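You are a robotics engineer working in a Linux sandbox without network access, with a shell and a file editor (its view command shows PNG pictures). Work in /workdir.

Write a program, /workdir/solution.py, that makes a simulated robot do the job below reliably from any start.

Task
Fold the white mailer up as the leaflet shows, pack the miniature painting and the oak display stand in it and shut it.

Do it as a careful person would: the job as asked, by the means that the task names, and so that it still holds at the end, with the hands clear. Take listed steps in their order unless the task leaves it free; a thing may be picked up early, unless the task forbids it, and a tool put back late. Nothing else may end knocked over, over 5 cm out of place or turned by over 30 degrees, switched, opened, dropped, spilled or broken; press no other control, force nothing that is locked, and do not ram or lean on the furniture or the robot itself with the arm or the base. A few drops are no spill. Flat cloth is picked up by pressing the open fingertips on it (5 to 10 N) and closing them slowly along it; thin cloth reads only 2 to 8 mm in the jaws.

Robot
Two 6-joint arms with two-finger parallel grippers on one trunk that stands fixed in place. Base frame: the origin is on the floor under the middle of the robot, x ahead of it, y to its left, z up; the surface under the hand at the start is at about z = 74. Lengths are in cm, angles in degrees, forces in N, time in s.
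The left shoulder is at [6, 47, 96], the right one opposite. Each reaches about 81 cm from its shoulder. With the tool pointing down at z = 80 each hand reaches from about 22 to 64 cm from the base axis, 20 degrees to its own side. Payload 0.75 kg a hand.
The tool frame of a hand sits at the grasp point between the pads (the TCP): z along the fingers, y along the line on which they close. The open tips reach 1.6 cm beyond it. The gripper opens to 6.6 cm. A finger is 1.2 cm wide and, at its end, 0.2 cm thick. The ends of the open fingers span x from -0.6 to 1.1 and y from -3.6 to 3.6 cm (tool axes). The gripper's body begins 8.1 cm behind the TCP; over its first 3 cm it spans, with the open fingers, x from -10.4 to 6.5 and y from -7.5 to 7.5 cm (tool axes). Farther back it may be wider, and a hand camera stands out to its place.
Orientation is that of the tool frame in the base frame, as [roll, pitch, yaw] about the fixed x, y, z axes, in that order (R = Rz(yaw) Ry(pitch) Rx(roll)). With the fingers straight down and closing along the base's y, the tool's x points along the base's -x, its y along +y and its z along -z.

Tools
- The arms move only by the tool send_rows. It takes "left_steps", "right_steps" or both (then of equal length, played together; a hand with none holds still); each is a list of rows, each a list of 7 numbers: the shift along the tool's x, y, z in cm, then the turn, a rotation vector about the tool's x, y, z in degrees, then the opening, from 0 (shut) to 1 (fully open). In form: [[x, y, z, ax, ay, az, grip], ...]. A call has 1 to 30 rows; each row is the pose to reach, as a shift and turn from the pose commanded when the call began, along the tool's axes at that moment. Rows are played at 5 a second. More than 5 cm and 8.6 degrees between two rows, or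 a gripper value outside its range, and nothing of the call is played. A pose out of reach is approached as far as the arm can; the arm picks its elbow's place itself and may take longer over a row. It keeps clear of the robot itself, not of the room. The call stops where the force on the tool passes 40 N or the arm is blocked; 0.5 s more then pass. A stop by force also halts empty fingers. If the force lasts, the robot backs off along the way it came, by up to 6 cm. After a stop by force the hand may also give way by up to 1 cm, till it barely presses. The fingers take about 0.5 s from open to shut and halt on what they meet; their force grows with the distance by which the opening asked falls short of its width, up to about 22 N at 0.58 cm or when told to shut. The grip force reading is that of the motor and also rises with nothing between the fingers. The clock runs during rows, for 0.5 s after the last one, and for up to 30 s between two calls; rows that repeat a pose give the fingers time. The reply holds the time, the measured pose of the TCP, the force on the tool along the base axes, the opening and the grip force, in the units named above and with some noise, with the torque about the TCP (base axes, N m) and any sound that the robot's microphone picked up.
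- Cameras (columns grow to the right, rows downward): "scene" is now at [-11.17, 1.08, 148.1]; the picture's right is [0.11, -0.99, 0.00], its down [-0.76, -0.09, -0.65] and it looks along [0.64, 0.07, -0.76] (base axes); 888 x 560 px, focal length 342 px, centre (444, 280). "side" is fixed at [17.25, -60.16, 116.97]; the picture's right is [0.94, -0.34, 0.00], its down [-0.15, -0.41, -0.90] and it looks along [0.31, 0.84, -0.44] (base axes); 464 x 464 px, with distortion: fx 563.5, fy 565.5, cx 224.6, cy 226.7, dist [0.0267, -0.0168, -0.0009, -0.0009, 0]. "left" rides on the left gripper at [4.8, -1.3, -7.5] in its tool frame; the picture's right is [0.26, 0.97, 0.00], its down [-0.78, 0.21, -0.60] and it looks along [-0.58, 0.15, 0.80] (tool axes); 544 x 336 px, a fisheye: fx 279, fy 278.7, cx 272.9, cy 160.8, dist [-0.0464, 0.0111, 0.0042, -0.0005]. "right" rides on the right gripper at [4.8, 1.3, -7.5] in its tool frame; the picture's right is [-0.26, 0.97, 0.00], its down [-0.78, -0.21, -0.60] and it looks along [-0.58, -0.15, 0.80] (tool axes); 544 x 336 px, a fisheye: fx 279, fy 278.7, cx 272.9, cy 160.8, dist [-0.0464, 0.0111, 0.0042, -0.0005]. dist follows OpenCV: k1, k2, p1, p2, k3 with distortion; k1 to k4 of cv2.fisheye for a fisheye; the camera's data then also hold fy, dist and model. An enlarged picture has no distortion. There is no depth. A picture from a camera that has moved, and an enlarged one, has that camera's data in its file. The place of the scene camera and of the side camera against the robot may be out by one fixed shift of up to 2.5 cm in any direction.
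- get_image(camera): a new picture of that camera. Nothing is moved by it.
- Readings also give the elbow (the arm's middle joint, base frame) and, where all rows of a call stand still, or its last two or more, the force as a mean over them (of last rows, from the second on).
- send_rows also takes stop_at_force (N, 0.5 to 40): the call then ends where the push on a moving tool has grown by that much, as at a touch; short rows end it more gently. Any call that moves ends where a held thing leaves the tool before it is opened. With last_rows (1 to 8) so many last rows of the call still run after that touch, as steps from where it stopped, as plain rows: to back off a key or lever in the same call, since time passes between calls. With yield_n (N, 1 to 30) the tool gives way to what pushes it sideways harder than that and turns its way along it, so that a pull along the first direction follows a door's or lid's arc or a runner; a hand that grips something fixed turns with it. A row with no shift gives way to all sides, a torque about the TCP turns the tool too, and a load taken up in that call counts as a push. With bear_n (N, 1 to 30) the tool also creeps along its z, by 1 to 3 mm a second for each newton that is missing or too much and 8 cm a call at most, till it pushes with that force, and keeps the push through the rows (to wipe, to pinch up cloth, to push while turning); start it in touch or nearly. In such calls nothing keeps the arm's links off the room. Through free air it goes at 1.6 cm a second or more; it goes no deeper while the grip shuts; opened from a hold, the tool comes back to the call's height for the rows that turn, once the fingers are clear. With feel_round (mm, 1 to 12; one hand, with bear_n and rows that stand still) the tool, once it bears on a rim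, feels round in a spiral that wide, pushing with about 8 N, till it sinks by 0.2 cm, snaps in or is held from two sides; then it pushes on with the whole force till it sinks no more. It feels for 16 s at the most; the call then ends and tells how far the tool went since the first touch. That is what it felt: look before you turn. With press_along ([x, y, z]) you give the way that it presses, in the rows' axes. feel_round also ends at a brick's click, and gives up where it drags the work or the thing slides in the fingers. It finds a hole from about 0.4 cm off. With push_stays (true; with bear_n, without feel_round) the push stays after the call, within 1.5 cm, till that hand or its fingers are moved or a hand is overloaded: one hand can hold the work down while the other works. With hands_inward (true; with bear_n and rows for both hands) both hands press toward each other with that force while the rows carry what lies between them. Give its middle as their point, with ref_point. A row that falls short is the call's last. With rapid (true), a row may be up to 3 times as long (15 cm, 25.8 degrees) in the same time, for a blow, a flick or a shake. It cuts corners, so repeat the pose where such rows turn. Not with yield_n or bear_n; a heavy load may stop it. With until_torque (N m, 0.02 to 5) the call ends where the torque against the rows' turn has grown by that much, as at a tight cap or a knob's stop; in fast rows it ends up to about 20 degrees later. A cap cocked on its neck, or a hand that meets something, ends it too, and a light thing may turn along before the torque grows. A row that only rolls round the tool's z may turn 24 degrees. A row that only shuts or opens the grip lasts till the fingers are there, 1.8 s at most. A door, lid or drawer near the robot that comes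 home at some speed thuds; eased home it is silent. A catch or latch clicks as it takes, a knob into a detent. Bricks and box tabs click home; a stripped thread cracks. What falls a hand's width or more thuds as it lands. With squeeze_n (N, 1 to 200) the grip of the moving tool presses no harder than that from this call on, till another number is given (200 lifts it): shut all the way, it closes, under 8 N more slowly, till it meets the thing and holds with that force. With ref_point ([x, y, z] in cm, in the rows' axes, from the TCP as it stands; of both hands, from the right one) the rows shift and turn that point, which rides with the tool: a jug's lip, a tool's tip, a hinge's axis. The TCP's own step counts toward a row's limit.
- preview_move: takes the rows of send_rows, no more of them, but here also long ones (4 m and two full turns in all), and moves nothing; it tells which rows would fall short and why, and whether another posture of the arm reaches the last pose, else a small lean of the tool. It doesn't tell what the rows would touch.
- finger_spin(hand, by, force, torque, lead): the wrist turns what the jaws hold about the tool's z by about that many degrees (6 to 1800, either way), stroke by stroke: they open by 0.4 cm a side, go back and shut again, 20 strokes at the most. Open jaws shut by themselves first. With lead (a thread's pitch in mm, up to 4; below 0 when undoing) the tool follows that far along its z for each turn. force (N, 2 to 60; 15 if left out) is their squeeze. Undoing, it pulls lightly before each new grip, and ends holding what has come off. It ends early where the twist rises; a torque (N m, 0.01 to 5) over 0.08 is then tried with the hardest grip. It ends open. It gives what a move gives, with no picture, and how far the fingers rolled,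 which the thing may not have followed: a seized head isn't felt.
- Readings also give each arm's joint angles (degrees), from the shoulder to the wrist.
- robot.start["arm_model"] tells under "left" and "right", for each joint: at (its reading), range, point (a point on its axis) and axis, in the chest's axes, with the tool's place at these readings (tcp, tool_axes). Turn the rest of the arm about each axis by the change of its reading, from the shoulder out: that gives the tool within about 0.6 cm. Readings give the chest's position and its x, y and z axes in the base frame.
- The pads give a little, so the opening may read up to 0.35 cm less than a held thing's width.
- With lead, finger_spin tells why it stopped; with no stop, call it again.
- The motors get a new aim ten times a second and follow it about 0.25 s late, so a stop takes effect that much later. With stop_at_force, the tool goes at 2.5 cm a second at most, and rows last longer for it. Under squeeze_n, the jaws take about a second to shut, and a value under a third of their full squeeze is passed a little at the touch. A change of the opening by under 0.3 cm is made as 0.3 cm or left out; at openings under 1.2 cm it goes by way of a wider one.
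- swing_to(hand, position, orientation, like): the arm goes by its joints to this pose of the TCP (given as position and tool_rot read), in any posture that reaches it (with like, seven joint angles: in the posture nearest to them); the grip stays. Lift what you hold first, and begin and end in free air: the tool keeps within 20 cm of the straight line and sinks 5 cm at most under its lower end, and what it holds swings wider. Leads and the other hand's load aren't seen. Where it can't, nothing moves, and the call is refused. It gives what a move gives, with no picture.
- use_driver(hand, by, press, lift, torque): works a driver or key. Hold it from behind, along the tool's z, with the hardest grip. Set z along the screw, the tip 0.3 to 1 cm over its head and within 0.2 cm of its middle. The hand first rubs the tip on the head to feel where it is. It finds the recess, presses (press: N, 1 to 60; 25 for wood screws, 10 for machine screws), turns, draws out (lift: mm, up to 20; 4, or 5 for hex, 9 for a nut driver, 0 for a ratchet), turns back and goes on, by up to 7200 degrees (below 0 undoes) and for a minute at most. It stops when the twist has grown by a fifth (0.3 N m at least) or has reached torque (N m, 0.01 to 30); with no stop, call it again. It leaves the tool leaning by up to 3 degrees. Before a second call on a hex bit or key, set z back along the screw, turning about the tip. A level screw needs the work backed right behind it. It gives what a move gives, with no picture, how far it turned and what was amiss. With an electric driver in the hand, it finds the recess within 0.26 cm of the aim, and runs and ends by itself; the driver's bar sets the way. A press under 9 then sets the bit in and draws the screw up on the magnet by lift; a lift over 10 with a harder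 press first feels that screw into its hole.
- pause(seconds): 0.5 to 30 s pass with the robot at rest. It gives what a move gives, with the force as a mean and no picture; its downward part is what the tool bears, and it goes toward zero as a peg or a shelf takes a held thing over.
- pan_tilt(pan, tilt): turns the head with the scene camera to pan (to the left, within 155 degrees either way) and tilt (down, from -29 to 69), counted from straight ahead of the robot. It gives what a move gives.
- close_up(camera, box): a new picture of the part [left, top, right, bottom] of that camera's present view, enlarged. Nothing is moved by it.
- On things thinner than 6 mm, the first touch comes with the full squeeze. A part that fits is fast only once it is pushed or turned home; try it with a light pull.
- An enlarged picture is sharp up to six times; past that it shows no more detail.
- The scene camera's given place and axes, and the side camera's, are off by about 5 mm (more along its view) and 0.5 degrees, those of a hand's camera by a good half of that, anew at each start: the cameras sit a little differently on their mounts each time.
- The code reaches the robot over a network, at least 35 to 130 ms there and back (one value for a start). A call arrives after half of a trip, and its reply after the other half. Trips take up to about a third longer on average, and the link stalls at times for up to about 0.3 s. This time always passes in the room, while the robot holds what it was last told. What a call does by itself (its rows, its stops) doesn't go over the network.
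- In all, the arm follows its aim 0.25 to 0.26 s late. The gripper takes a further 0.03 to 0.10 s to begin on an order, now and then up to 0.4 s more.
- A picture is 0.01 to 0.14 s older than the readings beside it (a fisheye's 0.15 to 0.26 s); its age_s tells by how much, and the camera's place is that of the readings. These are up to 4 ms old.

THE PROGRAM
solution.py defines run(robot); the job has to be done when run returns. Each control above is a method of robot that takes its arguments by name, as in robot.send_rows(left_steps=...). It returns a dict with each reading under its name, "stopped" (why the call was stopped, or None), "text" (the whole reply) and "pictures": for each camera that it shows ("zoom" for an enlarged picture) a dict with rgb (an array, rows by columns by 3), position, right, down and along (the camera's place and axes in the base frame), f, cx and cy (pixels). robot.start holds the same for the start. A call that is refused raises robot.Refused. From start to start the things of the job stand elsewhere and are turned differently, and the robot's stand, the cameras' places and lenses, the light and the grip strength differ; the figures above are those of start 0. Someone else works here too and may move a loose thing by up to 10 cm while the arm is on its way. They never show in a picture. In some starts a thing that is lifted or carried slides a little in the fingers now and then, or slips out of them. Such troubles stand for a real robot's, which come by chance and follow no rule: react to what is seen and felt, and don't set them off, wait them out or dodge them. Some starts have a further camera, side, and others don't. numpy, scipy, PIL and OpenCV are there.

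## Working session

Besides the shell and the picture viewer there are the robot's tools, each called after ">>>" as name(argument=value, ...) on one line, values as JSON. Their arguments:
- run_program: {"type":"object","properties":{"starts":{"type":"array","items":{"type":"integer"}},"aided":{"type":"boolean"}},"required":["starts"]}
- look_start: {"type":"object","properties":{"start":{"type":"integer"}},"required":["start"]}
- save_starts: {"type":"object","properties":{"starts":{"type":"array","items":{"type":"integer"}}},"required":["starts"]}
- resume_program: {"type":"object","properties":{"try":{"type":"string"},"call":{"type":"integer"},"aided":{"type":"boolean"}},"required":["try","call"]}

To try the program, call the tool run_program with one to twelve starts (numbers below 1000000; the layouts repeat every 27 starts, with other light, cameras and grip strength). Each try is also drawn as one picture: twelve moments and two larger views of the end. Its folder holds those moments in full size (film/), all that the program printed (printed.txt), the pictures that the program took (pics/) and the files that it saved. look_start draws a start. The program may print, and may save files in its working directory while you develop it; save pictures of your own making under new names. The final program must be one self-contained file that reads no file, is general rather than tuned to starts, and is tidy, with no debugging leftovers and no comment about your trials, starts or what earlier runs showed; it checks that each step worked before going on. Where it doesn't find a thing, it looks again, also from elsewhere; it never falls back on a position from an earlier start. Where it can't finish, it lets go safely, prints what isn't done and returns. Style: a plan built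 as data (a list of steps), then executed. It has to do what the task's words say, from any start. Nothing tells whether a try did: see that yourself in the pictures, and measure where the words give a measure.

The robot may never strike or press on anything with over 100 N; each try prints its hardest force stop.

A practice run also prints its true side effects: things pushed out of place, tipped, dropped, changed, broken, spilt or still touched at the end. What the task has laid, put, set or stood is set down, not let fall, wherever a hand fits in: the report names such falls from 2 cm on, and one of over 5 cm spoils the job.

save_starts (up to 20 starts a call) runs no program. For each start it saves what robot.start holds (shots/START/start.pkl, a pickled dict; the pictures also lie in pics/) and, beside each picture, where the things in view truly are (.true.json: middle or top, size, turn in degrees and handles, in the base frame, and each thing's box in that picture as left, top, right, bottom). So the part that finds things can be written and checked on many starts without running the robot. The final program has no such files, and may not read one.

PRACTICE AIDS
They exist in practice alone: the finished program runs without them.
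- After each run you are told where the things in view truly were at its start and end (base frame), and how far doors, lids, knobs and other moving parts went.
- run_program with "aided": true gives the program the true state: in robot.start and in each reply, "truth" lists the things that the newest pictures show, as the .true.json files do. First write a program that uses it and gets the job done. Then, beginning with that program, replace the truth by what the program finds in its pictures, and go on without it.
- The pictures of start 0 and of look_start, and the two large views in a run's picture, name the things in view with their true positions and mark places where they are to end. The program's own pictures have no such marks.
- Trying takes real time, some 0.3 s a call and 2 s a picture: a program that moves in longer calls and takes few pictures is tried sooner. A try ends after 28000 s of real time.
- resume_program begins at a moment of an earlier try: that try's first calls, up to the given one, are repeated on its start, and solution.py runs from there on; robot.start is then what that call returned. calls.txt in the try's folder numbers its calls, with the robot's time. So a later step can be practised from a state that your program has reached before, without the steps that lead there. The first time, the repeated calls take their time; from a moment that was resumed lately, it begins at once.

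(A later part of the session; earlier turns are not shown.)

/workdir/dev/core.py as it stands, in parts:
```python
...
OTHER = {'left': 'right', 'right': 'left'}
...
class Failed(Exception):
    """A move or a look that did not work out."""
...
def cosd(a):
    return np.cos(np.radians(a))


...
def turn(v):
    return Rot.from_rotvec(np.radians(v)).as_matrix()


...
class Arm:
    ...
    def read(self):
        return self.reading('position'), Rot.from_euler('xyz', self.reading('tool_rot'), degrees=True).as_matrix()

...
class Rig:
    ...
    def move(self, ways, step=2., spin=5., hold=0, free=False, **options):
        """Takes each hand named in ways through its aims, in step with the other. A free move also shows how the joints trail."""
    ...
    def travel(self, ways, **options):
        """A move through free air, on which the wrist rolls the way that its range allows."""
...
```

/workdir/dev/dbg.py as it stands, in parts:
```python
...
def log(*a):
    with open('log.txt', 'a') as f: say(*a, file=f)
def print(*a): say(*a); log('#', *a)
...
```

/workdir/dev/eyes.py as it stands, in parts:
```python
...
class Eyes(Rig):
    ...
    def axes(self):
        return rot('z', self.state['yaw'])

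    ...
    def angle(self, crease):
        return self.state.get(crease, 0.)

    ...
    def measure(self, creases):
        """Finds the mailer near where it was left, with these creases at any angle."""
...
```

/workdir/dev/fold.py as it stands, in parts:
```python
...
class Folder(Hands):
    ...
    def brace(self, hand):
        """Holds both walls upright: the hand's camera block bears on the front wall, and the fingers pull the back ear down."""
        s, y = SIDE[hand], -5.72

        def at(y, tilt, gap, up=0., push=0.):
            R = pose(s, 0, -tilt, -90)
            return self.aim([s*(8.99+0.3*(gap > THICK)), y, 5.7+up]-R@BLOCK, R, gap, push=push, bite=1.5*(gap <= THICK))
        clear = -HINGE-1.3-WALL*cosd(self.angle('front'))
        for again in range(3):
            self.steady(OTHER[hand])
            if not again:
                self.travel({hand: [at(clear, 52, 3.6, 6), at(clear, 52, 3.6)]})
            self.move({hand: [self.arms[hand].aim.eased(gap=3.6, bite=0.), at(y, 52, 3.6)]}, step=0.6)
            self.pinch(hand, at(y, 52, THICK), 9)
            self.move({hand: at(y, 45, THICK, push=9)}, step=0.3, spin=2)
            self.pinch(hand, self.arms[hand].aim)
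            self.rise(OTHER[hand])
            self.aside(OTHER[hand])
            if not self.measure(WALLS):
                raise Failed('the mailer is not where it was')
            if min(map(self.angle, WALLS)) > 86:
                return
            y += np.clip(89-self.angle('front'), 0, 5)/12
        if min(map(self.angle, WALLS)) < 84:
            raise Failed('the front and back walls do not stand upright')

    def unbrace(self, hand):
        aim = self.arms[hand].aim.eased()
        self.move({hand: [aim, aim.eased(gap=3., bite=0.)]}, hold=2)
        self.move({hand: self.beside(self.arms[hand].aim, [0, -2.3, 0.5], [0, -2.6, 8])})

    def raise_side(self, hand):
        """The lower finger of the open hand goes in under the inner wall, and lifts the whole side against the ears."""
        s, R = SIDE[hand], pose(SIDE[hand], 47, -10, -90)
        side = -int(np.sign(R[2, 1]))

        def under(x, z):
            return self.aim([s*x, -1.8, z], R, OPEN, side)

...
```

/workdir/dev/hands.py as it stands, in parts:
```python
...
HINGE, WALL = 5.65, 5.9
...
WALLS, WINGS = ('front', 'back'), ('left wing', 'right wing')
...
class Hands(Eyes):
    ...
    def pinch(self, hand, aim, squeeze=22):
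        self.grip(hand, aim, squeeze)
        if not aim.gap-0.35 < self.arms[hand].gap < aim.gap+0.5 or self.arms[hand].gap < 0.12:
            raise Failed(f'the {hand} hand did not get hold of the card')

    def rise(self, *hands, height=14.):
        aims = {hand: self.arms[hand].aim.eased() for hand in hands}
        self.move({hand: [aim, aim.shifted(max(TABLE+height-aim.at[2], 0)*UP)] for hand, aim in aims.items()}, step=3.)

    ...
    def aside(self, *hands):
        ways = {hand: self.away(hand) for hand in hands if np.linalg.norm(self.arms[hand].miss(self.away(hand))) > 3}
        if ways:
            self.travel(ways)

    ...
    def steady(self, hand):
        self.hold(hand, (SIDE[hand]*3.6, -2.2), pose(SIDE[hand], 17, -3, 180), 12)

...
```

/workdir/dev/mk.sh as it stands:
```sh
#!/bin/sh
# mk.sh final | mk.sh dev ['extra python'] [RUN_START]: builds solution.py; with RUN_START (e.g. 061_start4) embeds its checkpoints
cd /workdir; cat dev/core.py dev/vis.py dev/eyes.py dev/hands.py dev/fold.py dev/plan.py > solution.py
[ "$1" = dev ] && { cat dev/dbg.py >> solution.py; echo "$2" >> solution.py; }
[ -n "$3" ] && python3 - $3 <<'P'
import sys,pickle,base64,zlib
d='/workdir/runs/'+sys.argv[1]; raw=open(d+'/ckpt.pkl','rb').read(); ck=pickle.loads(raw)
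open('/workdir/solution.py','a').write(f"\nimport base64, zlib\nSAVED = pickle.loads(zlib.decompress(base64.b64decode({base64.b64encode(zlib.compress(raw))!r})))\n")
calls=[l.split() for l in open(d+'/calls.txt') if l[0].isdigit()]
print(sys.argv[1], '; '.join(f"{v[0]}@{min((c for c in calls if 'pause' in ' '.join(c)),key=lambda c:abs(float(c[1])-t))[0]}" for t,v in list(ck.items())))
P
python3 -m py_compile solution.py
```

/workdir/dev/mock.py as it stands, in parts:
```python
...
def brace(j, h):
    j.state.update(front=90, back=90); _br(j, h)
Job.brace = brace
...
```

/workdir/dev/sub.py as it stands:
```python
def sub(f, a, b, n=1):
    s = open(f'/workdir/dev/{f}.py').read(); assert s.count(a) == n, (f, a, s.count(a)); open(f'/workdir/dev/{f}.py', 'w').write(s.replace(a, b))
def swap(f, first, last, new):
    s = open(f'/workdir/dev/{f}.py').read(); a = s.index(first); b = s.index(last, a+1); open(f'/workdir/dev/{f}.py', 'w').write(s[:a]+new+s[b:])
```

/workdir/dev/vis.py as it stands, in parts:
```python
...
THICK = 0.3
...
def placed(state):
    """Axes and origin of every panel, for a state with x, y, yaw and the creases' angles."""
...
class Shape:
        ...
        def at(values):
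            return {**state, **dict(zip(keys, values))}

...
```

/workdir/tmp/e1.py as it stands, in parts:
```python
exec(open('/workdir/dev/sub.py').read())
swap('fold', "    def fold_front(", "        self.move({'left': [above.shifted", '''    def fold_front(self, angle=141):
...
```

```bash
cd /workdir; awk '/^== 10/,/^== 11/' runs/064_start1/log.txt | cut -c1-190; awk '/^== 13/,/^# Try 2/' runs/064_start1/log.txt | cut -c1-200 | grep -v "land:\|touched\|hold:"
```

```text
== 10 flatten the left wing again t=488
494 hold:4 r 3.62,-2.31,9.02 m-0.0,0.1,-0.0 gap0.09 g0 F17,-12,1 box 37.5,3.9,-89 b=82 f=76 Lin=23 LW=13 Rin=24 painting 41.9,49.2,74.9,2 stand 48.7,-25.1,74.8,180
  look#1 right ok 44 0.77 err -0.01,0.12,-0.03,0.10,-0.00,-0.31 at 37.22,3.76,-89.03 off -0.3,-0.1,-0.0
497 land:2 r 3.57,-2.26,1.29 m0.0,0.1,0.0 gap0.09 g0 F-3,3,6 
498 land:3 r 3.59,-2.12,0.44 m0.0,-0.1,-0.1 gap0.09 g0 F1,-1,4 
  touched right 0.44 -> 0.45
499 hold:7 r 3.58,-2.12,0.37 m0.0,-0.1,-0.1 gap0.09 g0 F11,-7,22 
505 flatten_wing:6 l -15.68,5.27,15.69 m0.1,0.1,0.1 gap4.08 g0 F-0,4,4 
506 flatten_wing:7 l -10.88,6.27,12.39 m0.1,0.1,0.0 gap4.08 g0 F-6,-10,4 
507 grip:2 l -10.73,6.43,12.39 m-0.1,-0.1,0.0 gap0.42 g0 F-2,-6,-0 b=83 LW=17
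513 flatten_wing:9 l -10.87,8.29,12.08 m0.2,-0.1,0.1 gap0.21 g20 F-7,-16,4 LW=-22
  wait 
519 flatten_wing:11 l -11.03,7.41,12.22 m0.1,-0.2,0.1 gap0.21 g20 F2,15,-6 LW=-2
520 flatten_wing:13 l -10.85,7.09,12.21 m-0.0,0.2,0.1 gap3.0 g0 F-1,-1,-6 b=82
521 flatten_wing:14 l -16.05,7.89,15.29 m0.1,-0.0,0.2 gap3.0 g0 F4,15,-8 
523 rise:2 r 3.63,-2.21,13.63 m-0.0,0.0,0.4 gap0.09 g0 F2,-2,-8 
528 aside:3 l -27.08,-0.62,19.12 m-0.2,-0.1,-0.1 gap6.6 g0 F2,14,1 | r 30.75,-1.66,19.01 m-0.0,-0.1,-0.0 gap6.54 g0 F-8,14,-2 
  look#2 scene ok 336 0.84 err 0.00,0.00,-0.02,0.00,0.01,0.01 at 37.25,3.92,-89.12 off -0.2,-0.1,-0.1 f=76/76 b=83/82 lid=1/0 LW=-2/-2
== 11 fold the right ears in t=530
== 13 fold and lock the left side t=694
  look#7 left ok 41 0.71 err -0.11,0.05,-0.05,-0.09,-0.04,0.51 at 37.24,3.76,-89.51 off -0.2,-0.1,-0.5
709 brace:11 r 9.18,1.53,3.69 m0.1,-0.1,-0.1 gap3.69 g0 F14,-5,7 
710 brace:12 r 9.16,4.14,3.60 m0.1,0.1,0.0 gap3.69 g0 F13,-8,8 f=89
712 grip:2 r 8.94,4.27,3.61 m0.1,-0.0,0.0 gap1.62 g0 F14,-6,5 
716 brace:14 r 8.81,3.55,2.55 m0.2,0.3,-0.1 gap0.3 g9 F14,-13,14 b=85 f=86 RbE=93
717 grip:2 r 8.84,3.55,2.10 m0.2,0.3,0.3 gap0.21 g17 F12,-11,17 box 37.6,3.9,-88 b=92 f=84
720 rise:2 l -3.76,-2.03,13.58 m0.2,-0.2,0.4 gap0.0 g19 F-1,0,-8 
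725 aside:3 l -27.24,-0.94,19.06 m-0.0,-0.1,-0.1 gap6.6 g0 F4,13,-2 box 37.7,3.9,-87
  look#8 scene ok 227 0.79 err 0.01,0.02,-0.01,-0.01,0.01,0.02 at 37.47,3.80,-87.61 off -0.2,-0.1,-0.6 f=84/84 b=93/92 lid=-0/-1
  look#9 left ok 35 0.52 err -0.11,0.12,-0.03,-0.04,-0.06,0.37 at 37.54,3.72,-87.88 off -0.3,-0.2,-0.9
736 brace:12 r 9.45,4.43,2.86 m-0.2,0.2,0.8 gap3.6 g0 F-11,5,-5 b=82 f=92 RbE=81
738 grip:2 r 9.10,4.63,3.34 m-0.1,0.0,0.3 gap1.8 g0 F-1,-1,-9 
741 brace:14 r 8.90,4.09,2.36 m0.1,0.2,0.1 gap0.27 g7 F13,-12,13 b=92 RbE=91
743 grip:2 r 8.90,4.10,2.33 m0.1,0.2,0.1 gap0.21 g20 F0,-4,7 
746 rise:2 l -3.70,-2.06,13.73 m0.1,-0.1,0.3 gap0.0 g19 F-0,0,-9 
750 aside:3 l -27.18,-0.48,19.07 m-0.1,-0.1,-0.1 gap6.6 g0 F6,13,-2 box 37.9,3.9,-87
  look#10 scene ok 229 0.78 err 0.00,0.02,-0.01,-0.01,0.00,0.01 at 37.61,3.82,-87.19 off -0.3,-0.1,-0.2 f=91/92 b=93/92 lid=-0/-1
  look#11 scene ok 232 0.79 err 0.02,-0.03,-0.00,-0.00,0.00,-0.05 at 37.61,3.81,-87.17 off -0.3,-0.1,-0.2 f=91/92 b=93/92 lid=-0/-1 Lout=0/0 Ltop=2/0 Lin=22/23
754 raise_side:11 l -24.08,-1.96,5.88 o10.67 m0.1,0.2,0.1 gap6.6 g0 F1,3,7 
756 raise_side:12 l -22.48,-1.83,0.99 o5.77 m-0.1,0.0,-0.1 gap6.6 g0 F-4,-7,8 
761 raise_side:13 l -8.59,-1.61,8.58 o13.37 m0.1,-0.2,-0.1 gap6.6 g0 F-10,-8,4 b=90 LfE=89 Lin=37 Lout=82 Ltop=7
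  wait 
768 raise_side:17 l -21.50,-2.77,9.34 o14.14 m0.0,0.1,0.1 gap6.6 g0 F5,10,-8 Lin=25 Ltop=1
770 aside:3 l -27.22,-0.09,19.15 m-0.0,-0.2,-0.1 gap6.6 g0 F0,1,-9 LbE=86
  look#12 scene ok 238 0.81 err 0.06,-0.07,0.00,-0.00,-0.00,-0.24 at 37.87,3.60,-87.17 off -0.1,-0.2,-0.2 f=91/92 b=92/90 lid=-2/-1 Lout=43/84 Ltop=4/1 Lin=24/25
775 roll_side:13 l -17.25,-1.23,6.09 o3.72 m0.0,0.0,0.0 gap3.03 g0 F-4,-8,7 Lout=44
780 roll_side:16 l -6.49,-1.42,6.38 o5.05 m-0.4,0.2,0.1 gap3.99 g0 F-10,-6,5 box 38.0,3.7,-87 LbE=90 Lin=50 Lout=90 Ltop=49
782 roll_side:16 l -6.21,-1.43,4.65 o3.84 m-0.3,0.2,0.2 gap3.57 g0 F-11,-5,6 Lin=65 Ltop=65
783 roll_side:16 l -6.38,-1.39,3.14 o2.72 m-0.1,0.2,0.2 gap3.3 g1 F-10,-5,7 Lin=82
784 roll_side:16 l -6.20,-1.32,1.61 o1.49 m-0.0,0.1,0.0 gap3.3 g0 F-12,-6,5 Lin=88 Ltop=67
785 grip:2 l -9.00,-1.25,1.51 m0.0,0.1,-0.0 gap0.87 g22 F17,7,-1 box 37.9,3.9,-87 Lin=112
787 roll_side:23 l -8.89,-1.13,1.48 m-0.1,-0.1,-0.4 gap0.81 g21 F-21,-13,26 
  wait box 38.0,3.7,-87
791 roll_side:23 l -8.86,-1.07,1.48 m-0.1,-0.1,-0.4 gap0.81 g22 F-3,-1,32 
  wait 
794 roll_side:23 l -8.86,-1.08,1.48 m-0.1,-0.1,-0.4 gap0.81 g22 F-14,-8,32 
  wait 
  ! send_rows ['stopped in row 2 (left hand): the force on the tool passed its limit at 48 N (the readings are from after the stop); the commanded pose is now the measured one']
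800 roll_side:23 l -8.86,-1.10,1.51 m0.0,0.0,-0.0 gap0.84 g22 F-4,-4,-0 
# Try 1 to fold and lock the left side: stopped in row 2 (left hand): the force on the tool passed its limit at 48 N (the readings are from after the stop); the commanded pose is now the measured one
801 withdraw:5 l -8.78,-1.07,1.53 m-0.1,-0.0,-0.0 gap2.34 g0 F-1,-1,-1 Lin=108 Ltop=63
802 withdraw:11 l -8.96,-3.90,8.07 m0.1,0.1,0.4 gap6.57 g0 F12,7,-7 LbE=88 Lin=67 Lout=52 Ltop=38
803 withdraw:11 l -8.86,-3.82,11.74 m-0.0,-0.0,0.3 gap6.57 g0 F-0,-0,-8 
805 withdraw:11 l -20.78,-3.80,15.88 m-0.2,-0.0,0.1 gap6.57 g0 F12,7,-2 
808 withdraw:5 r 8.89,4.01,2.52 m-0.0,-0.1,-0.1 gap1.71 g0 F2,-1,-1 box 38.4,3.8,-86 b=82 f=88 LbE=81 LfE=86 RbE=81
810 withdraw:11 r 8.91,-0.92,7.70 m-0.1,-0.1,0.2 gap6.6 g0 F-14,8,-8 f=83
811 withdraw:11 r 8.90,-0.90,11.78 m-0.1,-0.1,0.2 gap6.6 g0 F3,-1,-8 
813 withdraw:11 r 20.90,-0.95,15.98 m0.1,-0.0,0.0 gap6.6 g0 F-13,7,-4 
  look#13 scene ok 306 0.84 err 0.12,-0.01,-0.00,0.01,0.00,-0.21 at 38.23,3.73,-86.36 off -0.2,-0.1,-0.4 f=82/83 b=84/82 lid=-1/-1 Lout=54/51 Ltop=35/38 Lin=70/67
  look#14 left ok 46 0.75 err -0.05,0.14,-0.01,-0.03,-0.06,0.70 at 38.25,3.63,-86.91 off -0.2,-0.2,-0.9
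832 brace:11 r 9.19,2.22,3.71 m0.1,-0.0,-0.1 gap3.6 g0 F12,-8,7 
833 brace:12 r 9.11,4.19,3.69 m0.2,0.0,-0.1 gap3.6 g0 F14,-10,6 f=92 LfE=88
834 grip:2 r 8.93,4.18,3.63 m0.1,0.0,-0.0 gap1.89 g0 F12,-8,8 
838 brace:14 r 8.78,3.83,2.78 m0.2,0.1,-0.4 gap0.3 g10 F14,-14,16 b=90 LbE=85 RbE=90
840 grip:2 r 8.74,3.79,2.61 m0.2,0.1,-0.2 gap0.21 g18 F10,-10,22 b=91 f=91 LbE=87
843 rise:2 l -3.78,-2.04,13.67 m0.2,-0.2,0.3 gap0.0 g26 F-1,1,-9 
847 aside:3 l -27.32,-0.81,18.94 m-0.1,0.0,0.1 gap6.6 g0 F6,13,-2 LfE=86
  look#15 scene ok 110 0.42 err -0.19,-0.02,0.00,-0.00,0.00,0.18 at 38.23,4.65,-87.02 off -0.2,0.5,-0.0 f=89/90 b=94/92 lid=-1/-1
  look#16 scene ok 215 0.73 err 0.02,0.04,0.00,-0.01,-0.00,-0.15 at 38.27,3.90,-87.10 off -0.1,-0.2,-0.1 f=89/90 b=94/92 lid=-1/-1 Lout=44/42 Ltop=35/38 Lin=71/67
853 roll_side:13 l -14.85,-1.30,6.12 o3.59 m-0.0,0.1,0.0 gap3.21 g0 F-5,-7,8 
857 roll_side:16 l -6.59,-1.65,5.65 o4.36 m-0.4,0.4,0.3 gap3.9 g1 F-10,-6,4 box 38.4,4.0,-86 LbE=89 LfE=89 Lin=78 Lout=81 Ltop=41
858 roll_side:16 l -6.65,-1.51,4.39 o3.68 m-0.3,0.3,0.1 gap3.03 g1 F-10,-6,10 Lin=109 Lout=86 Ltop=29
860 roll_side:16 l -7.19,-1.39,2.48 o2.18 m0.0,0.2,0.4 gap2.46 g0 F-9,-5,5 Lin=113 Lout=89 Ltop=50
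861 roll_side:16 l -6.74,-1.20,1.51 o1.43 m-0.2,0.0,-0.2 gap2.73 g0 F-13,-7,10 Lin=110 Ltop=51
  ! send_rows ['stopped in row 4 (left hand): the held thing left the tool; the commanded pose is now the measured one']
865 grip:2 l -8.94,-1.01,1.51 m-0.0,-0.2,-0.0 gap0.81 g23 F2,1,-4 box 38.5,4.1,-87 Lin=121 Ltop=59
867 roll_side:23 l -8.92,-1.06,1.40 m-0.0,-0.1,-0.3 gap0.81 g23 F-2,3,25 box 38.4,4.1,-86
  wait 
870 roll_side:23 l -8.92,-1.06,1.40 m-0.0,-0.1,-0.3 gap0.81 g23 F-11,-4,28 
  wait 
874 roll_side:23 l -8.92,-1.06,1.39 m-0.1,-0.1,-0.3 gap0.81 g23 F-12,-3,30 
  wait 
879 roll_side:23 l -8.90,-1.04,1.38 m-0.1,-0.2,-0.3 gap0.81 g23 F-3,-0,39 
  ! pause stopped (left hand): the force on the tool passed its limit at 45 N (the readings are from after the stop); the commanded pose is now the measured one
  wait 
884 roll_side:25 l -9.10,-1.07,1.46 m0.1,-0.1,0.0 gap2.55 g1 F5,5,-9 Lin=114
885 roll_side:16 l -7.43,-1.34,2.07 o1.77 m0.3,0.1,0.8 gap2.55 g0 F14,7,-9 Lin=110 Ltop=56
886 roll_side:16 l -6.93,-1.14,1.56 o1.47 m0.0,-0.1,-0.2 gap2.49 g0 F-13,-5,9 Lin=108 Ltop=54
888 grip:2 l -8.92,-1.10,1.49 m-0.0,-0.1,0.0 gap0.81 g25 F-0,-2,-1 box 38.5,4.1,-87 Lin=122 Ltop=58
890 roll_side:23 l -8.91,-1.08,1.44 m-0.1,-0.1,-0.3 gap0.81 g25 F-3,-2,24 box 38.5,4.1,-86
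  wait 
894 roll_side:23 l -8.91,-1.08,1.44 m-0.1,-0.1,-0.3 gap0.81 g24 F-12,-7,24 
  wait Lin=120 Ltop=59
897 roll_side:23 l -8.91,-1.07,1.45 m-0.1,-0.1,-0.4 gap0.81 g24 F-8,-5,34 
  wait 
900 roll_side:23 l -8.92,-1.07,1.45 m-0.1,-0.1,-0.4 gap0.81 g24 F-14,-7,34 
  wait 
904 roll_side:25 l -9.04,-1.17,1.50 m0.1,-0.0,-0.0 gap2.55 g1 F14,7,-7 Lin=114 Ltop=57
906 roll_side:30 l -10.99,-5.29,10.77 m0.0,0.1,0.2 gap6.57 g0 F12,8,-6 LfE=87 Lin=72 Lout=52 Ltop=38
908 unbrace:2 r 9.23,3.92,2.32 m0.0,-0.0,0.1 gap3.0 g0 F2,-0,-0 box 38.7,4.1,-85 b=82 f=87 LfE=86 RbE=81
909 unbrace:3 r 9.24,1.30,10.19 m0.0,-0.0,0.2 gap3.0 g0 F3,0,-8 LbE=81
912 aside:3 l -27.19,-0.88,19.07 m0.0,-0.0,-0.1 gap6.57 g0 F5,13,-1 | r 30.67,-3.74,18.91 m0.1,-0.1,0.1 gap6.6 g0 F-6,14,-1 
  look#17 scene ok 302 0.84 err 0.09,-0.01,-0.00,0.01,0.00,-0.16 at 38.55,3.96,-85.73 off -0.2,-0.1,-0.7 f=82/87 b=84/82 lid=-1/-1 Lout=54/52 Ltop=37/38 Lin=74/72
# Try 2 to fold and lock the left side: the left outer is at 54 degrees
```

```bash
cd /workdir && cat > tmp/t4.py <<'E'
import glob,re
for f in sorted(glob.glob('/workdir/runs/0[456]*/log.txt')):
    T={}; cur=None; out=[]
    for l in open(f):
        if l.startswith('  look'):
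            for k,v in re.findall(r' (\w+)=-?\d+/(-?\d+)',l): T[k]=int(v)
            continue
        if l.startswith('#') or l.startswith('=='): 
            if cur: out.append(cur); cur=None
            continue
        for k,v in re.findall(r' (\w+)=(-?\d+)(?![\d/])',l): T[k]=int(v)
        m=re.match(r'\d+ roll_side:\d+ (\w)',l)
        if m and not cur: cur=dict(h=m[1].upper(),f0=T.get('f'),b0=T.get('b'),W=T.get(m[1].upper()+'W',0),top=0,click=0,n=0,E=(T.get(m[1].upper()+'fE'),T.get(m[1].upper()+'bE')))
        if cur:
            if 'click' in l: cur['click']=1
            if m and not cur['click']: cur.update(f=T.get('f'),b=T.get('b'),n=cur['n']+1)
            cur['top']=max(cur['top'],T.get(cur['h']+'top',0))
    if cur: out.append(cur)
    for c in out: print(f.split('/')[-2],c['h'],'f',c['f0'],c.get('f'),'b',c['b0'],c.get('b'),'wing',c['W'],'ears',c['E'],'top',c['top'],'moves',c['n'],'CLICK' if c['click'] else '')
E
python3 tmp/t4.py
```

```text
062_start0 L f 90 90 b 85 85 wing 12 ears (86, 84) top 97 moves 7 CLICK
062_start0 R f 90 90 b 88 88 wing 0 ears (85, 82) top 91 moves 8 CLICK
062_start1 L f 92 92 b 77 80 wing 12 ears (88, 81) top 60 moves 10 
062_start1 L f 92 92 b 85 85 wing 12 ears (88, 81) top 54 moves 3 
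062_start1 L f 91 91 b 88 90 wing 12 ears (88, 84) top 56 moves 3 
062_start1 L f 78 78 b 92 92 wing 5 ears (88, 86) top 55 moves 3 
062_start12 L f 92 92 b 88 88 wing 15 ears (87, 84) top 2 moves 4 
062_start12 L f 90 90 b 88 91 wing 15 ears (84, 84) top 2 moves 4 
062_start12 L f 92 92 b 88 88 wing 15 ears (88, 84) top 10 moves 2 
062_start12 L f 92 92 b 90 92 wing 136 ears (89, 86) top 22 moves 3 
062_start2 L f 92 92 b 78 80 wing 12 ears (89, 85) top 59 moves 10 
062_start2 L f 92 92 b 85 85 wing 12 ears (87, 85) top 74 moves 3 
062_start2 L f 92 92 b 87 87 wing 12 ears (88, 85) top 98 moves 3 
062_start2 L f 74 74 b 88 90 wing 12 ears (85, 86) top 116 moves 4 
062_start3 L f 92 92 b 78 78 wing 12 ears (83, 81) top 0 moves 8 
062_start3 L f 92 92 b 91 92 wing 12 ears (83, 81) top 0 moves 10 
062_start3 L f 92 92 b 87 87 wing 12 ears (83, 81) top 0 moves 10 
062_start7 L f 90 90 b 84 88 wing 12 ears (86, 83) top 98 moves 6 CLICK
062_start7 R f 90 90 b 89 89 wing 0 ears (86, 83) top 97 moves 7 CLICK
063_start1 L f 92 92 b 91 91 wing 18 ears (89, 87) top 12 moves 2 
063_start1 L f 92 92 b 86 86 wing 48 ears (88, 82) top 12 moves 1 
063_start10 L f 92 92 b 92 92 wing 18 ears (89, 89) top 11 moves 2 
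063_start12 L f 87 87 b 86 86 wing 13 ears (86, 85) top 97 moves 7 CLICK
063_start12 R f 88 88 b 88 88 wing 0 ears (85, 84) top 98 moves 7 CLICK
063_start2 L f 92 92 b 92 92 wing 22 ears (89, 88) top 9 moves 2 
063_start2 L f 89 89 b 92 92 wing 51 ears (87, 90) top 12 moves 2 
063_start2 L f 89 89 b 92 92 wing 52 ears (87, 88) top 26 moves 3 
063_start3 L f 87 87 b 92 92 wing 13 ears (83, 88) top 12 moves 2 
063_start3 L f 90 90 b 91 91 wing 49 ears (86, 87) top 20 moves 2 
063_start3 L f 85 86 b 90 90 wing 68 ears (83, 86) top 98 moves 12 CLICK
063_start3 R f 88 88 b 89 89 wing 0 ears (87, 86) top 98 moves 8 CLICK
063_start5 L f 87 87 b 86 86 wing 14 ears (84, 84) top 98 moves 5 CLICK
063_start5 R f 88 88 b 88 88 wing 0 ears (84, 84) top 95 moves 6 CLICK
063_start9 L f 86 86 b 90 87 wing 18 ears (88, 85) top 5 moves 3 
063_start9 L f 88 88 b 91 92 wing 52 ears (88, 88) top 7 moves 4 
063_start9 L f 88 88 b 88 88 wing 52 ears (88, 85) top 1 moves 2 
064_start1 L f 92 92 b 90 90 wing -2 ears (89, 86) top 67 moves 9 
064_start1 L f 90 90 b 92 92 wing -2 ears (86, 87) top 59 moves 18 
064_start1 L f 90 90 b 92 92 wing -2 ears (86, 87) top 61 moves 18 
064_start1 L f 90 90 b 92 92 wing -2 ears (87, 87) top 59 moves 16 
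```

```bash
cd /workdir && for s in 1 2 3 5 9 10 12; do echo start $s; awk '/^== 12/,/raise_side:11/' runs/063_start$s/log.txt | grep "brace:1[24]\|grip:2\|scene ok.* f=" | sed 's/look#.*err.*off/look/' | cut -c1-130 | head -11; done
```

```text
start 1
666 brace:12 r 9.19,4.10,3.64 m0.1,0.1,-0.0 gap3.51 g0 F14,-8,6 f=89
668 grip:2 r 9.07,4.28,3.68 m-0.1,-0.1,-0.1 gap1.71 g0 F14,-7,7 f=91
672 brace:14 r 8.76,3.67,2.75 m0.2,0.2,-0.3 gap0.3 g10 F9,-9,14 b=84 f=87 RbE=94
673 grip:2 r 8.81,3.64,2.48 m0.2,0.3,-0.1 gap0.21 g18 F10,-10,20 box 37.7,4.0,-88 b=88
  look -0.2,-0.1,-0.5 f=86/86 b=89/88 lid=1/0
693 brace:12 r 9.42,4.19,2.88 m-0.1,0.3,0.7 gap3.63 g0 F-11,5,-4 b=82 f=90 RbE=81 RfE=70
694 grip:2 r 9.01,4.46,3.33 m-0.0,0.0,0.3 gap1.53 g0 F4,-3,-7 f=92
698 brace:14 r 9.02,4.15,2.38 m-0.0,0.0,0.0 gap0.3 g7 F11,-8,13 b=92 RbE=91
699 grip:2 r 9.01,4.17,2.37 m-0.0,-0.0,0.0 gap0.21 g20 F11,-6,10 
  look -0.3,-0.1,-0.0 f=91/92 b=92/92 lid=1/-0
  look -0.3,-0.1,-0.0 f=91/92 b=92/92 lid=1/-0 Lout=0/0 Ltop=2/0 Lin=22/23
start 2
691 brace:12 r 9.12,4.15,3.46 m0.2,0.1,0.1 gap3.58 g0 F13,-9,8 f=90
692 grip:2 r 8.98,4.18,3.44 m0.0,0.0,0.2 gap1.8 g0 F13,-6,5 
696 brace:14 r 8.55,3.41,2.35 m0.4,0.5,0.1 gap0.29 g10 F8,-10,13 b=84 f=87 RbE=92
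697 grip:2 r 8.69,3.42,2.35 m0.3,0.5,0.1 gap0.21 g20 F-13,4,4 RbE=89
  look -0.6,0.3,0.3 f=87/87 b=85/85 lid=2/-0
718 brace:12 r 9.21,4.13,3.37 m0.1,0.3,0.2 gap3.61 g0 F-4,2,4 b=82 f=92 RbE=81 RfE=79
719 grip:2 r 8.98,4.37,3.48 m0.0,0.1,0.1 gap1.74 g0 F16,-8,7 box 38.9,3.6,-90
723 brace:14 r 8.75,3.93,2.48 m0.2,0.2,-0.1 gap0.29 g7 F12,-10,13 b=92 RbE=91
724 grip:2 r 8.76,3.94,2.46 m0.2,0.2,-0.0 gap0.21 g20 F-8,-0,10 
  look -0.5,0.3,0.4 f=90/90 b=92/92 lid=1/-0
  look -0.5,0.3,0.4 f=90/90 b=92/92 lid=1/-0 Lout=-0/0 Ltop=2/0 Lin=23/24
start 3
725 brace:12 r 9.19,4.13,3.65 m0.1,0.1,-0.0 gap3.5 g0 F13,-8,7 f=91
726 grip:2 r 8.97,4.18,3.64 m0.0,0.0,-0.0 gap1.1 g0 F9,-5,5 
730 brace:14 r 8.79,3.64,2.72 m0.2,0.2,-0.3 gap0.29 g10 F15,-12,15 b=80 f=89 RbE=93
732 grip:2 r 8.73,3.52,2.28 m0.3,0.4,0.1 gap0.22 g18 F16,-13,20 box 37.2,4.2,-88 b=87 f=87
  look 0.3,-0.1,-0.6 f=87/88 b=88/87 lid=0/-0
  look 0.3,-0.1,-0.5 f=87/88 b=87/87 lid=1/-0 Lout=1/0 Ltop=1/0 Lin=22/23
start 5
668 brace:12 r 9.28,4.14,3.73 m0.0,0.1,-0.1 gap3.5 g0 F11,-8,7 f=90
669 grip:2 r 9.12,4.29,3.73 m-0.1,-0.1,-0.1 gap1.64 g0 F12,-5,5 f=91
673 brace:14 r 8.78,3.39,2.23 m0.2,0.5,0.2 gap0.25 g8 F11,-11,12 box 37.1,3.7,-89 b=86 f=87 RbE=90
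674 grip:2 r 8.77,3.44,2.24 m0.2,0.5,0.2 gap0.19 g28 F12,-12,20 
  look 0.1,0.1,0.3 f=87/87 b=87/86 lid=1/-0
  look 0.1,0.1,0.3 f=87/87 b=87/86 lid=1/-0 Lout=0/0 Ltop=2/0 Lin=22/24
start 9
702 brace:12 r 9.41,4.30,3.56 m-0.1,-0.1,0.1 gap3.61 g0 F13,-9,7 f=90
703 grip:2 r 9.12,4.21,3.53 m-0.1,0.0,0.1 gap1.83 g0 F13,-7,7 
707 brace:14 r 8.96,3.53,2.06 m0.0,0.4,0.4 gap0.31 g8 F12,-12,11 b=86 f=86 RbE=90
708 grip:2 r 8.96,3.54,1.94 m0.0,0.3,0.5 gap0.2 g20 F-1,-4,4 b=88
  look 0.0,-0.2,0.2 f=86/86 b=89/88 lid=-0/1
  look -0.0,-0.2,0.2 f=86/86 b=88/88 lid=-0/1 Lout=1/0 Ltop=1/0 Lin=22/23
start 10
691 brace:12 r 9.26,4.07,3.55 m0.0,0.2,0.1 gap3.5 g0 F11,-7,7 f=90
693 grip:2 r 9.02,4.20,3.44 m-0.0,0.0,0.2 gap1.23 g0 F14,-6,7 f=91
697 brace:14 r 8.72,3.31,2.34 m0.3,0.6,0.1 gap0.24 g8 F12,-12,13 b=86 f=86 RbE=90
698 grip:2 r 8.68,3.45,2.33 m0.3,0.4,0.1 gap0.21 g22 F16,-14,20 RfE=83
  look -0.0,-0.0,0.3 f=86/87 b=86/85 lid=1/-0
718 brace:12 r 9.58,4.21,2.69 m-0.3,0.2,0.9 gap3.6 g0 F-10,5,-6 b=82 f=91 RbE=79 RfE=66
719 grip:2 r 9.10,4.40,3.32 m-0.1,0.0,0.3 gap1.01 g0 F-1,-0,-9 
723 brace:14 r 8.83,3.84,2.51 m0.2,0.3,-0.1 gap0.24 g8 F8,-9,15 box 38.1,3.8,-89 b=92 RbE=90
725 grip:2 r 8.83,3.87,2.51 m0.2,0.2,-0.1 gap0.21 g23 F-7,-0,18 
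  look 0.0,-0.1,-0.0 f=89/90 b=93/92 lid=1/-0
  look 0.0,-0.1,0.1 f=90/90 b=92/92 lid=1/-0 Lout=0/0 Ltop=2/0 Lin=22/24
start 12
713 brace:12 r 9.33,4.34,3.67 m-0.0,-0.1,-0.1 gap3.5 g0 F14,-9,7 f=91
714 grip:2 r 8.92,4.21,3.61 m0.1,0.0,-0.0 gap1.7 g0 F14,-8,6 
718 brace:14 r 8.77,3.66,2.45 m0.2,0.2,-0.0 gap0.28 g10 F12,-12,14 b=84 f=87 RbE=91
720 grip:2 r 8.78,3.67,2.37 m0.2,0.2,0.0 gap0.2 g23 F-0,-3,11 box 38.2,4.7,-89
  look -0.3,0.4,0.8 f=87/87 b=87/85 lid=-1/-0
  look -0.3,0.4,0.9 f=87/87 b=87/86 lid=-2/-0 Lout=1/0 Ltop=2/0 Lin=23/24
```

```bash
cd /workdir && cat > tmp/e2.py <<'E'
exec(open('/workdir/dev/sub.py').read())
swap('fold', "        clear = -HINGE-1.3", "    def unbrace(", '''        clear = -HINGE-1.3-WALL*cosd(self.angle('front'))
        for _ in range(3):
            self.steady(OTHER[hand])
            self.travel({hand: [at(clear, 52, 3.6, 6), at(clear, 52, 3.6)]})
            self.move({hand: at(y, 52, 3.6)}, step=0.6)
            self.pinch(hand, at(y, 52, THICK), 9)
            self.move({hand: at(y, 45, THICK, push=9)}, step=0.3, spin=2)
            self.pinch(hand, self.arms[hand].aim)
            self.rise(OTHER[hand])
            self.aside(OTHER[hand])
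            if self.square_walls(hand):
                return
            y += np.clip((175-sum(map(self.angle, WALLS)))/14, -0.7, 0.15)
            self.unbrace(hand)
        raise Failed('the front and back walls do not stand upright')

    def square_walls(self, hand):
        """Tells if a side would fit between the braced walls. Turning the hand about the back crease evens out their leans."""
        for _ in range(4):
            if not self.measure(WALLS):
                raise Failed('the mailer is not where it was')
            front, back = map(self.angle, WALLS)
            if 84.3 < front < 90.5 and 85 < back < 91.2:
                return True
            if not 170 < front+back < 181:
                break
            aim, crease, R = self.arms[hand].aim, placed(self.state)['floor'][1]+HINGE*self.axes[:, 1], turn((front+1-back)/2*self.axes[:, 0])
            self.move({hand: replace(aim, at=crease+R@(aim.at-crease), R=R@aim.R)}, spin=1.5)
        return False

''')
E
python3 tmp/e2.py && sed -i 's/j.state.update(front=90, back=90); _br/j.state.update(front=88, back=88); _br/' dev/mock.py && sh dev/mk.sh dev 'UNTIL=15' 064_start1
```

```text
064_start1 0@1; 1@45; 2@68; 3@91; 4@122; 5@141; 6@172; 7@204; 8@221; 9@247; 10@282; 10@283; 11@305; 12@329; 13@353
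```

```bash
cd /workdir && python3 dev/mock.py 4 10 14 | cut -c1-200 && sh dev/mk.sh dev
```

```text
start 4 step 13 t=700: hands 1.8 @grip:2
start 4 step 14 t=752: hands 2.3 @roll_side:16
```

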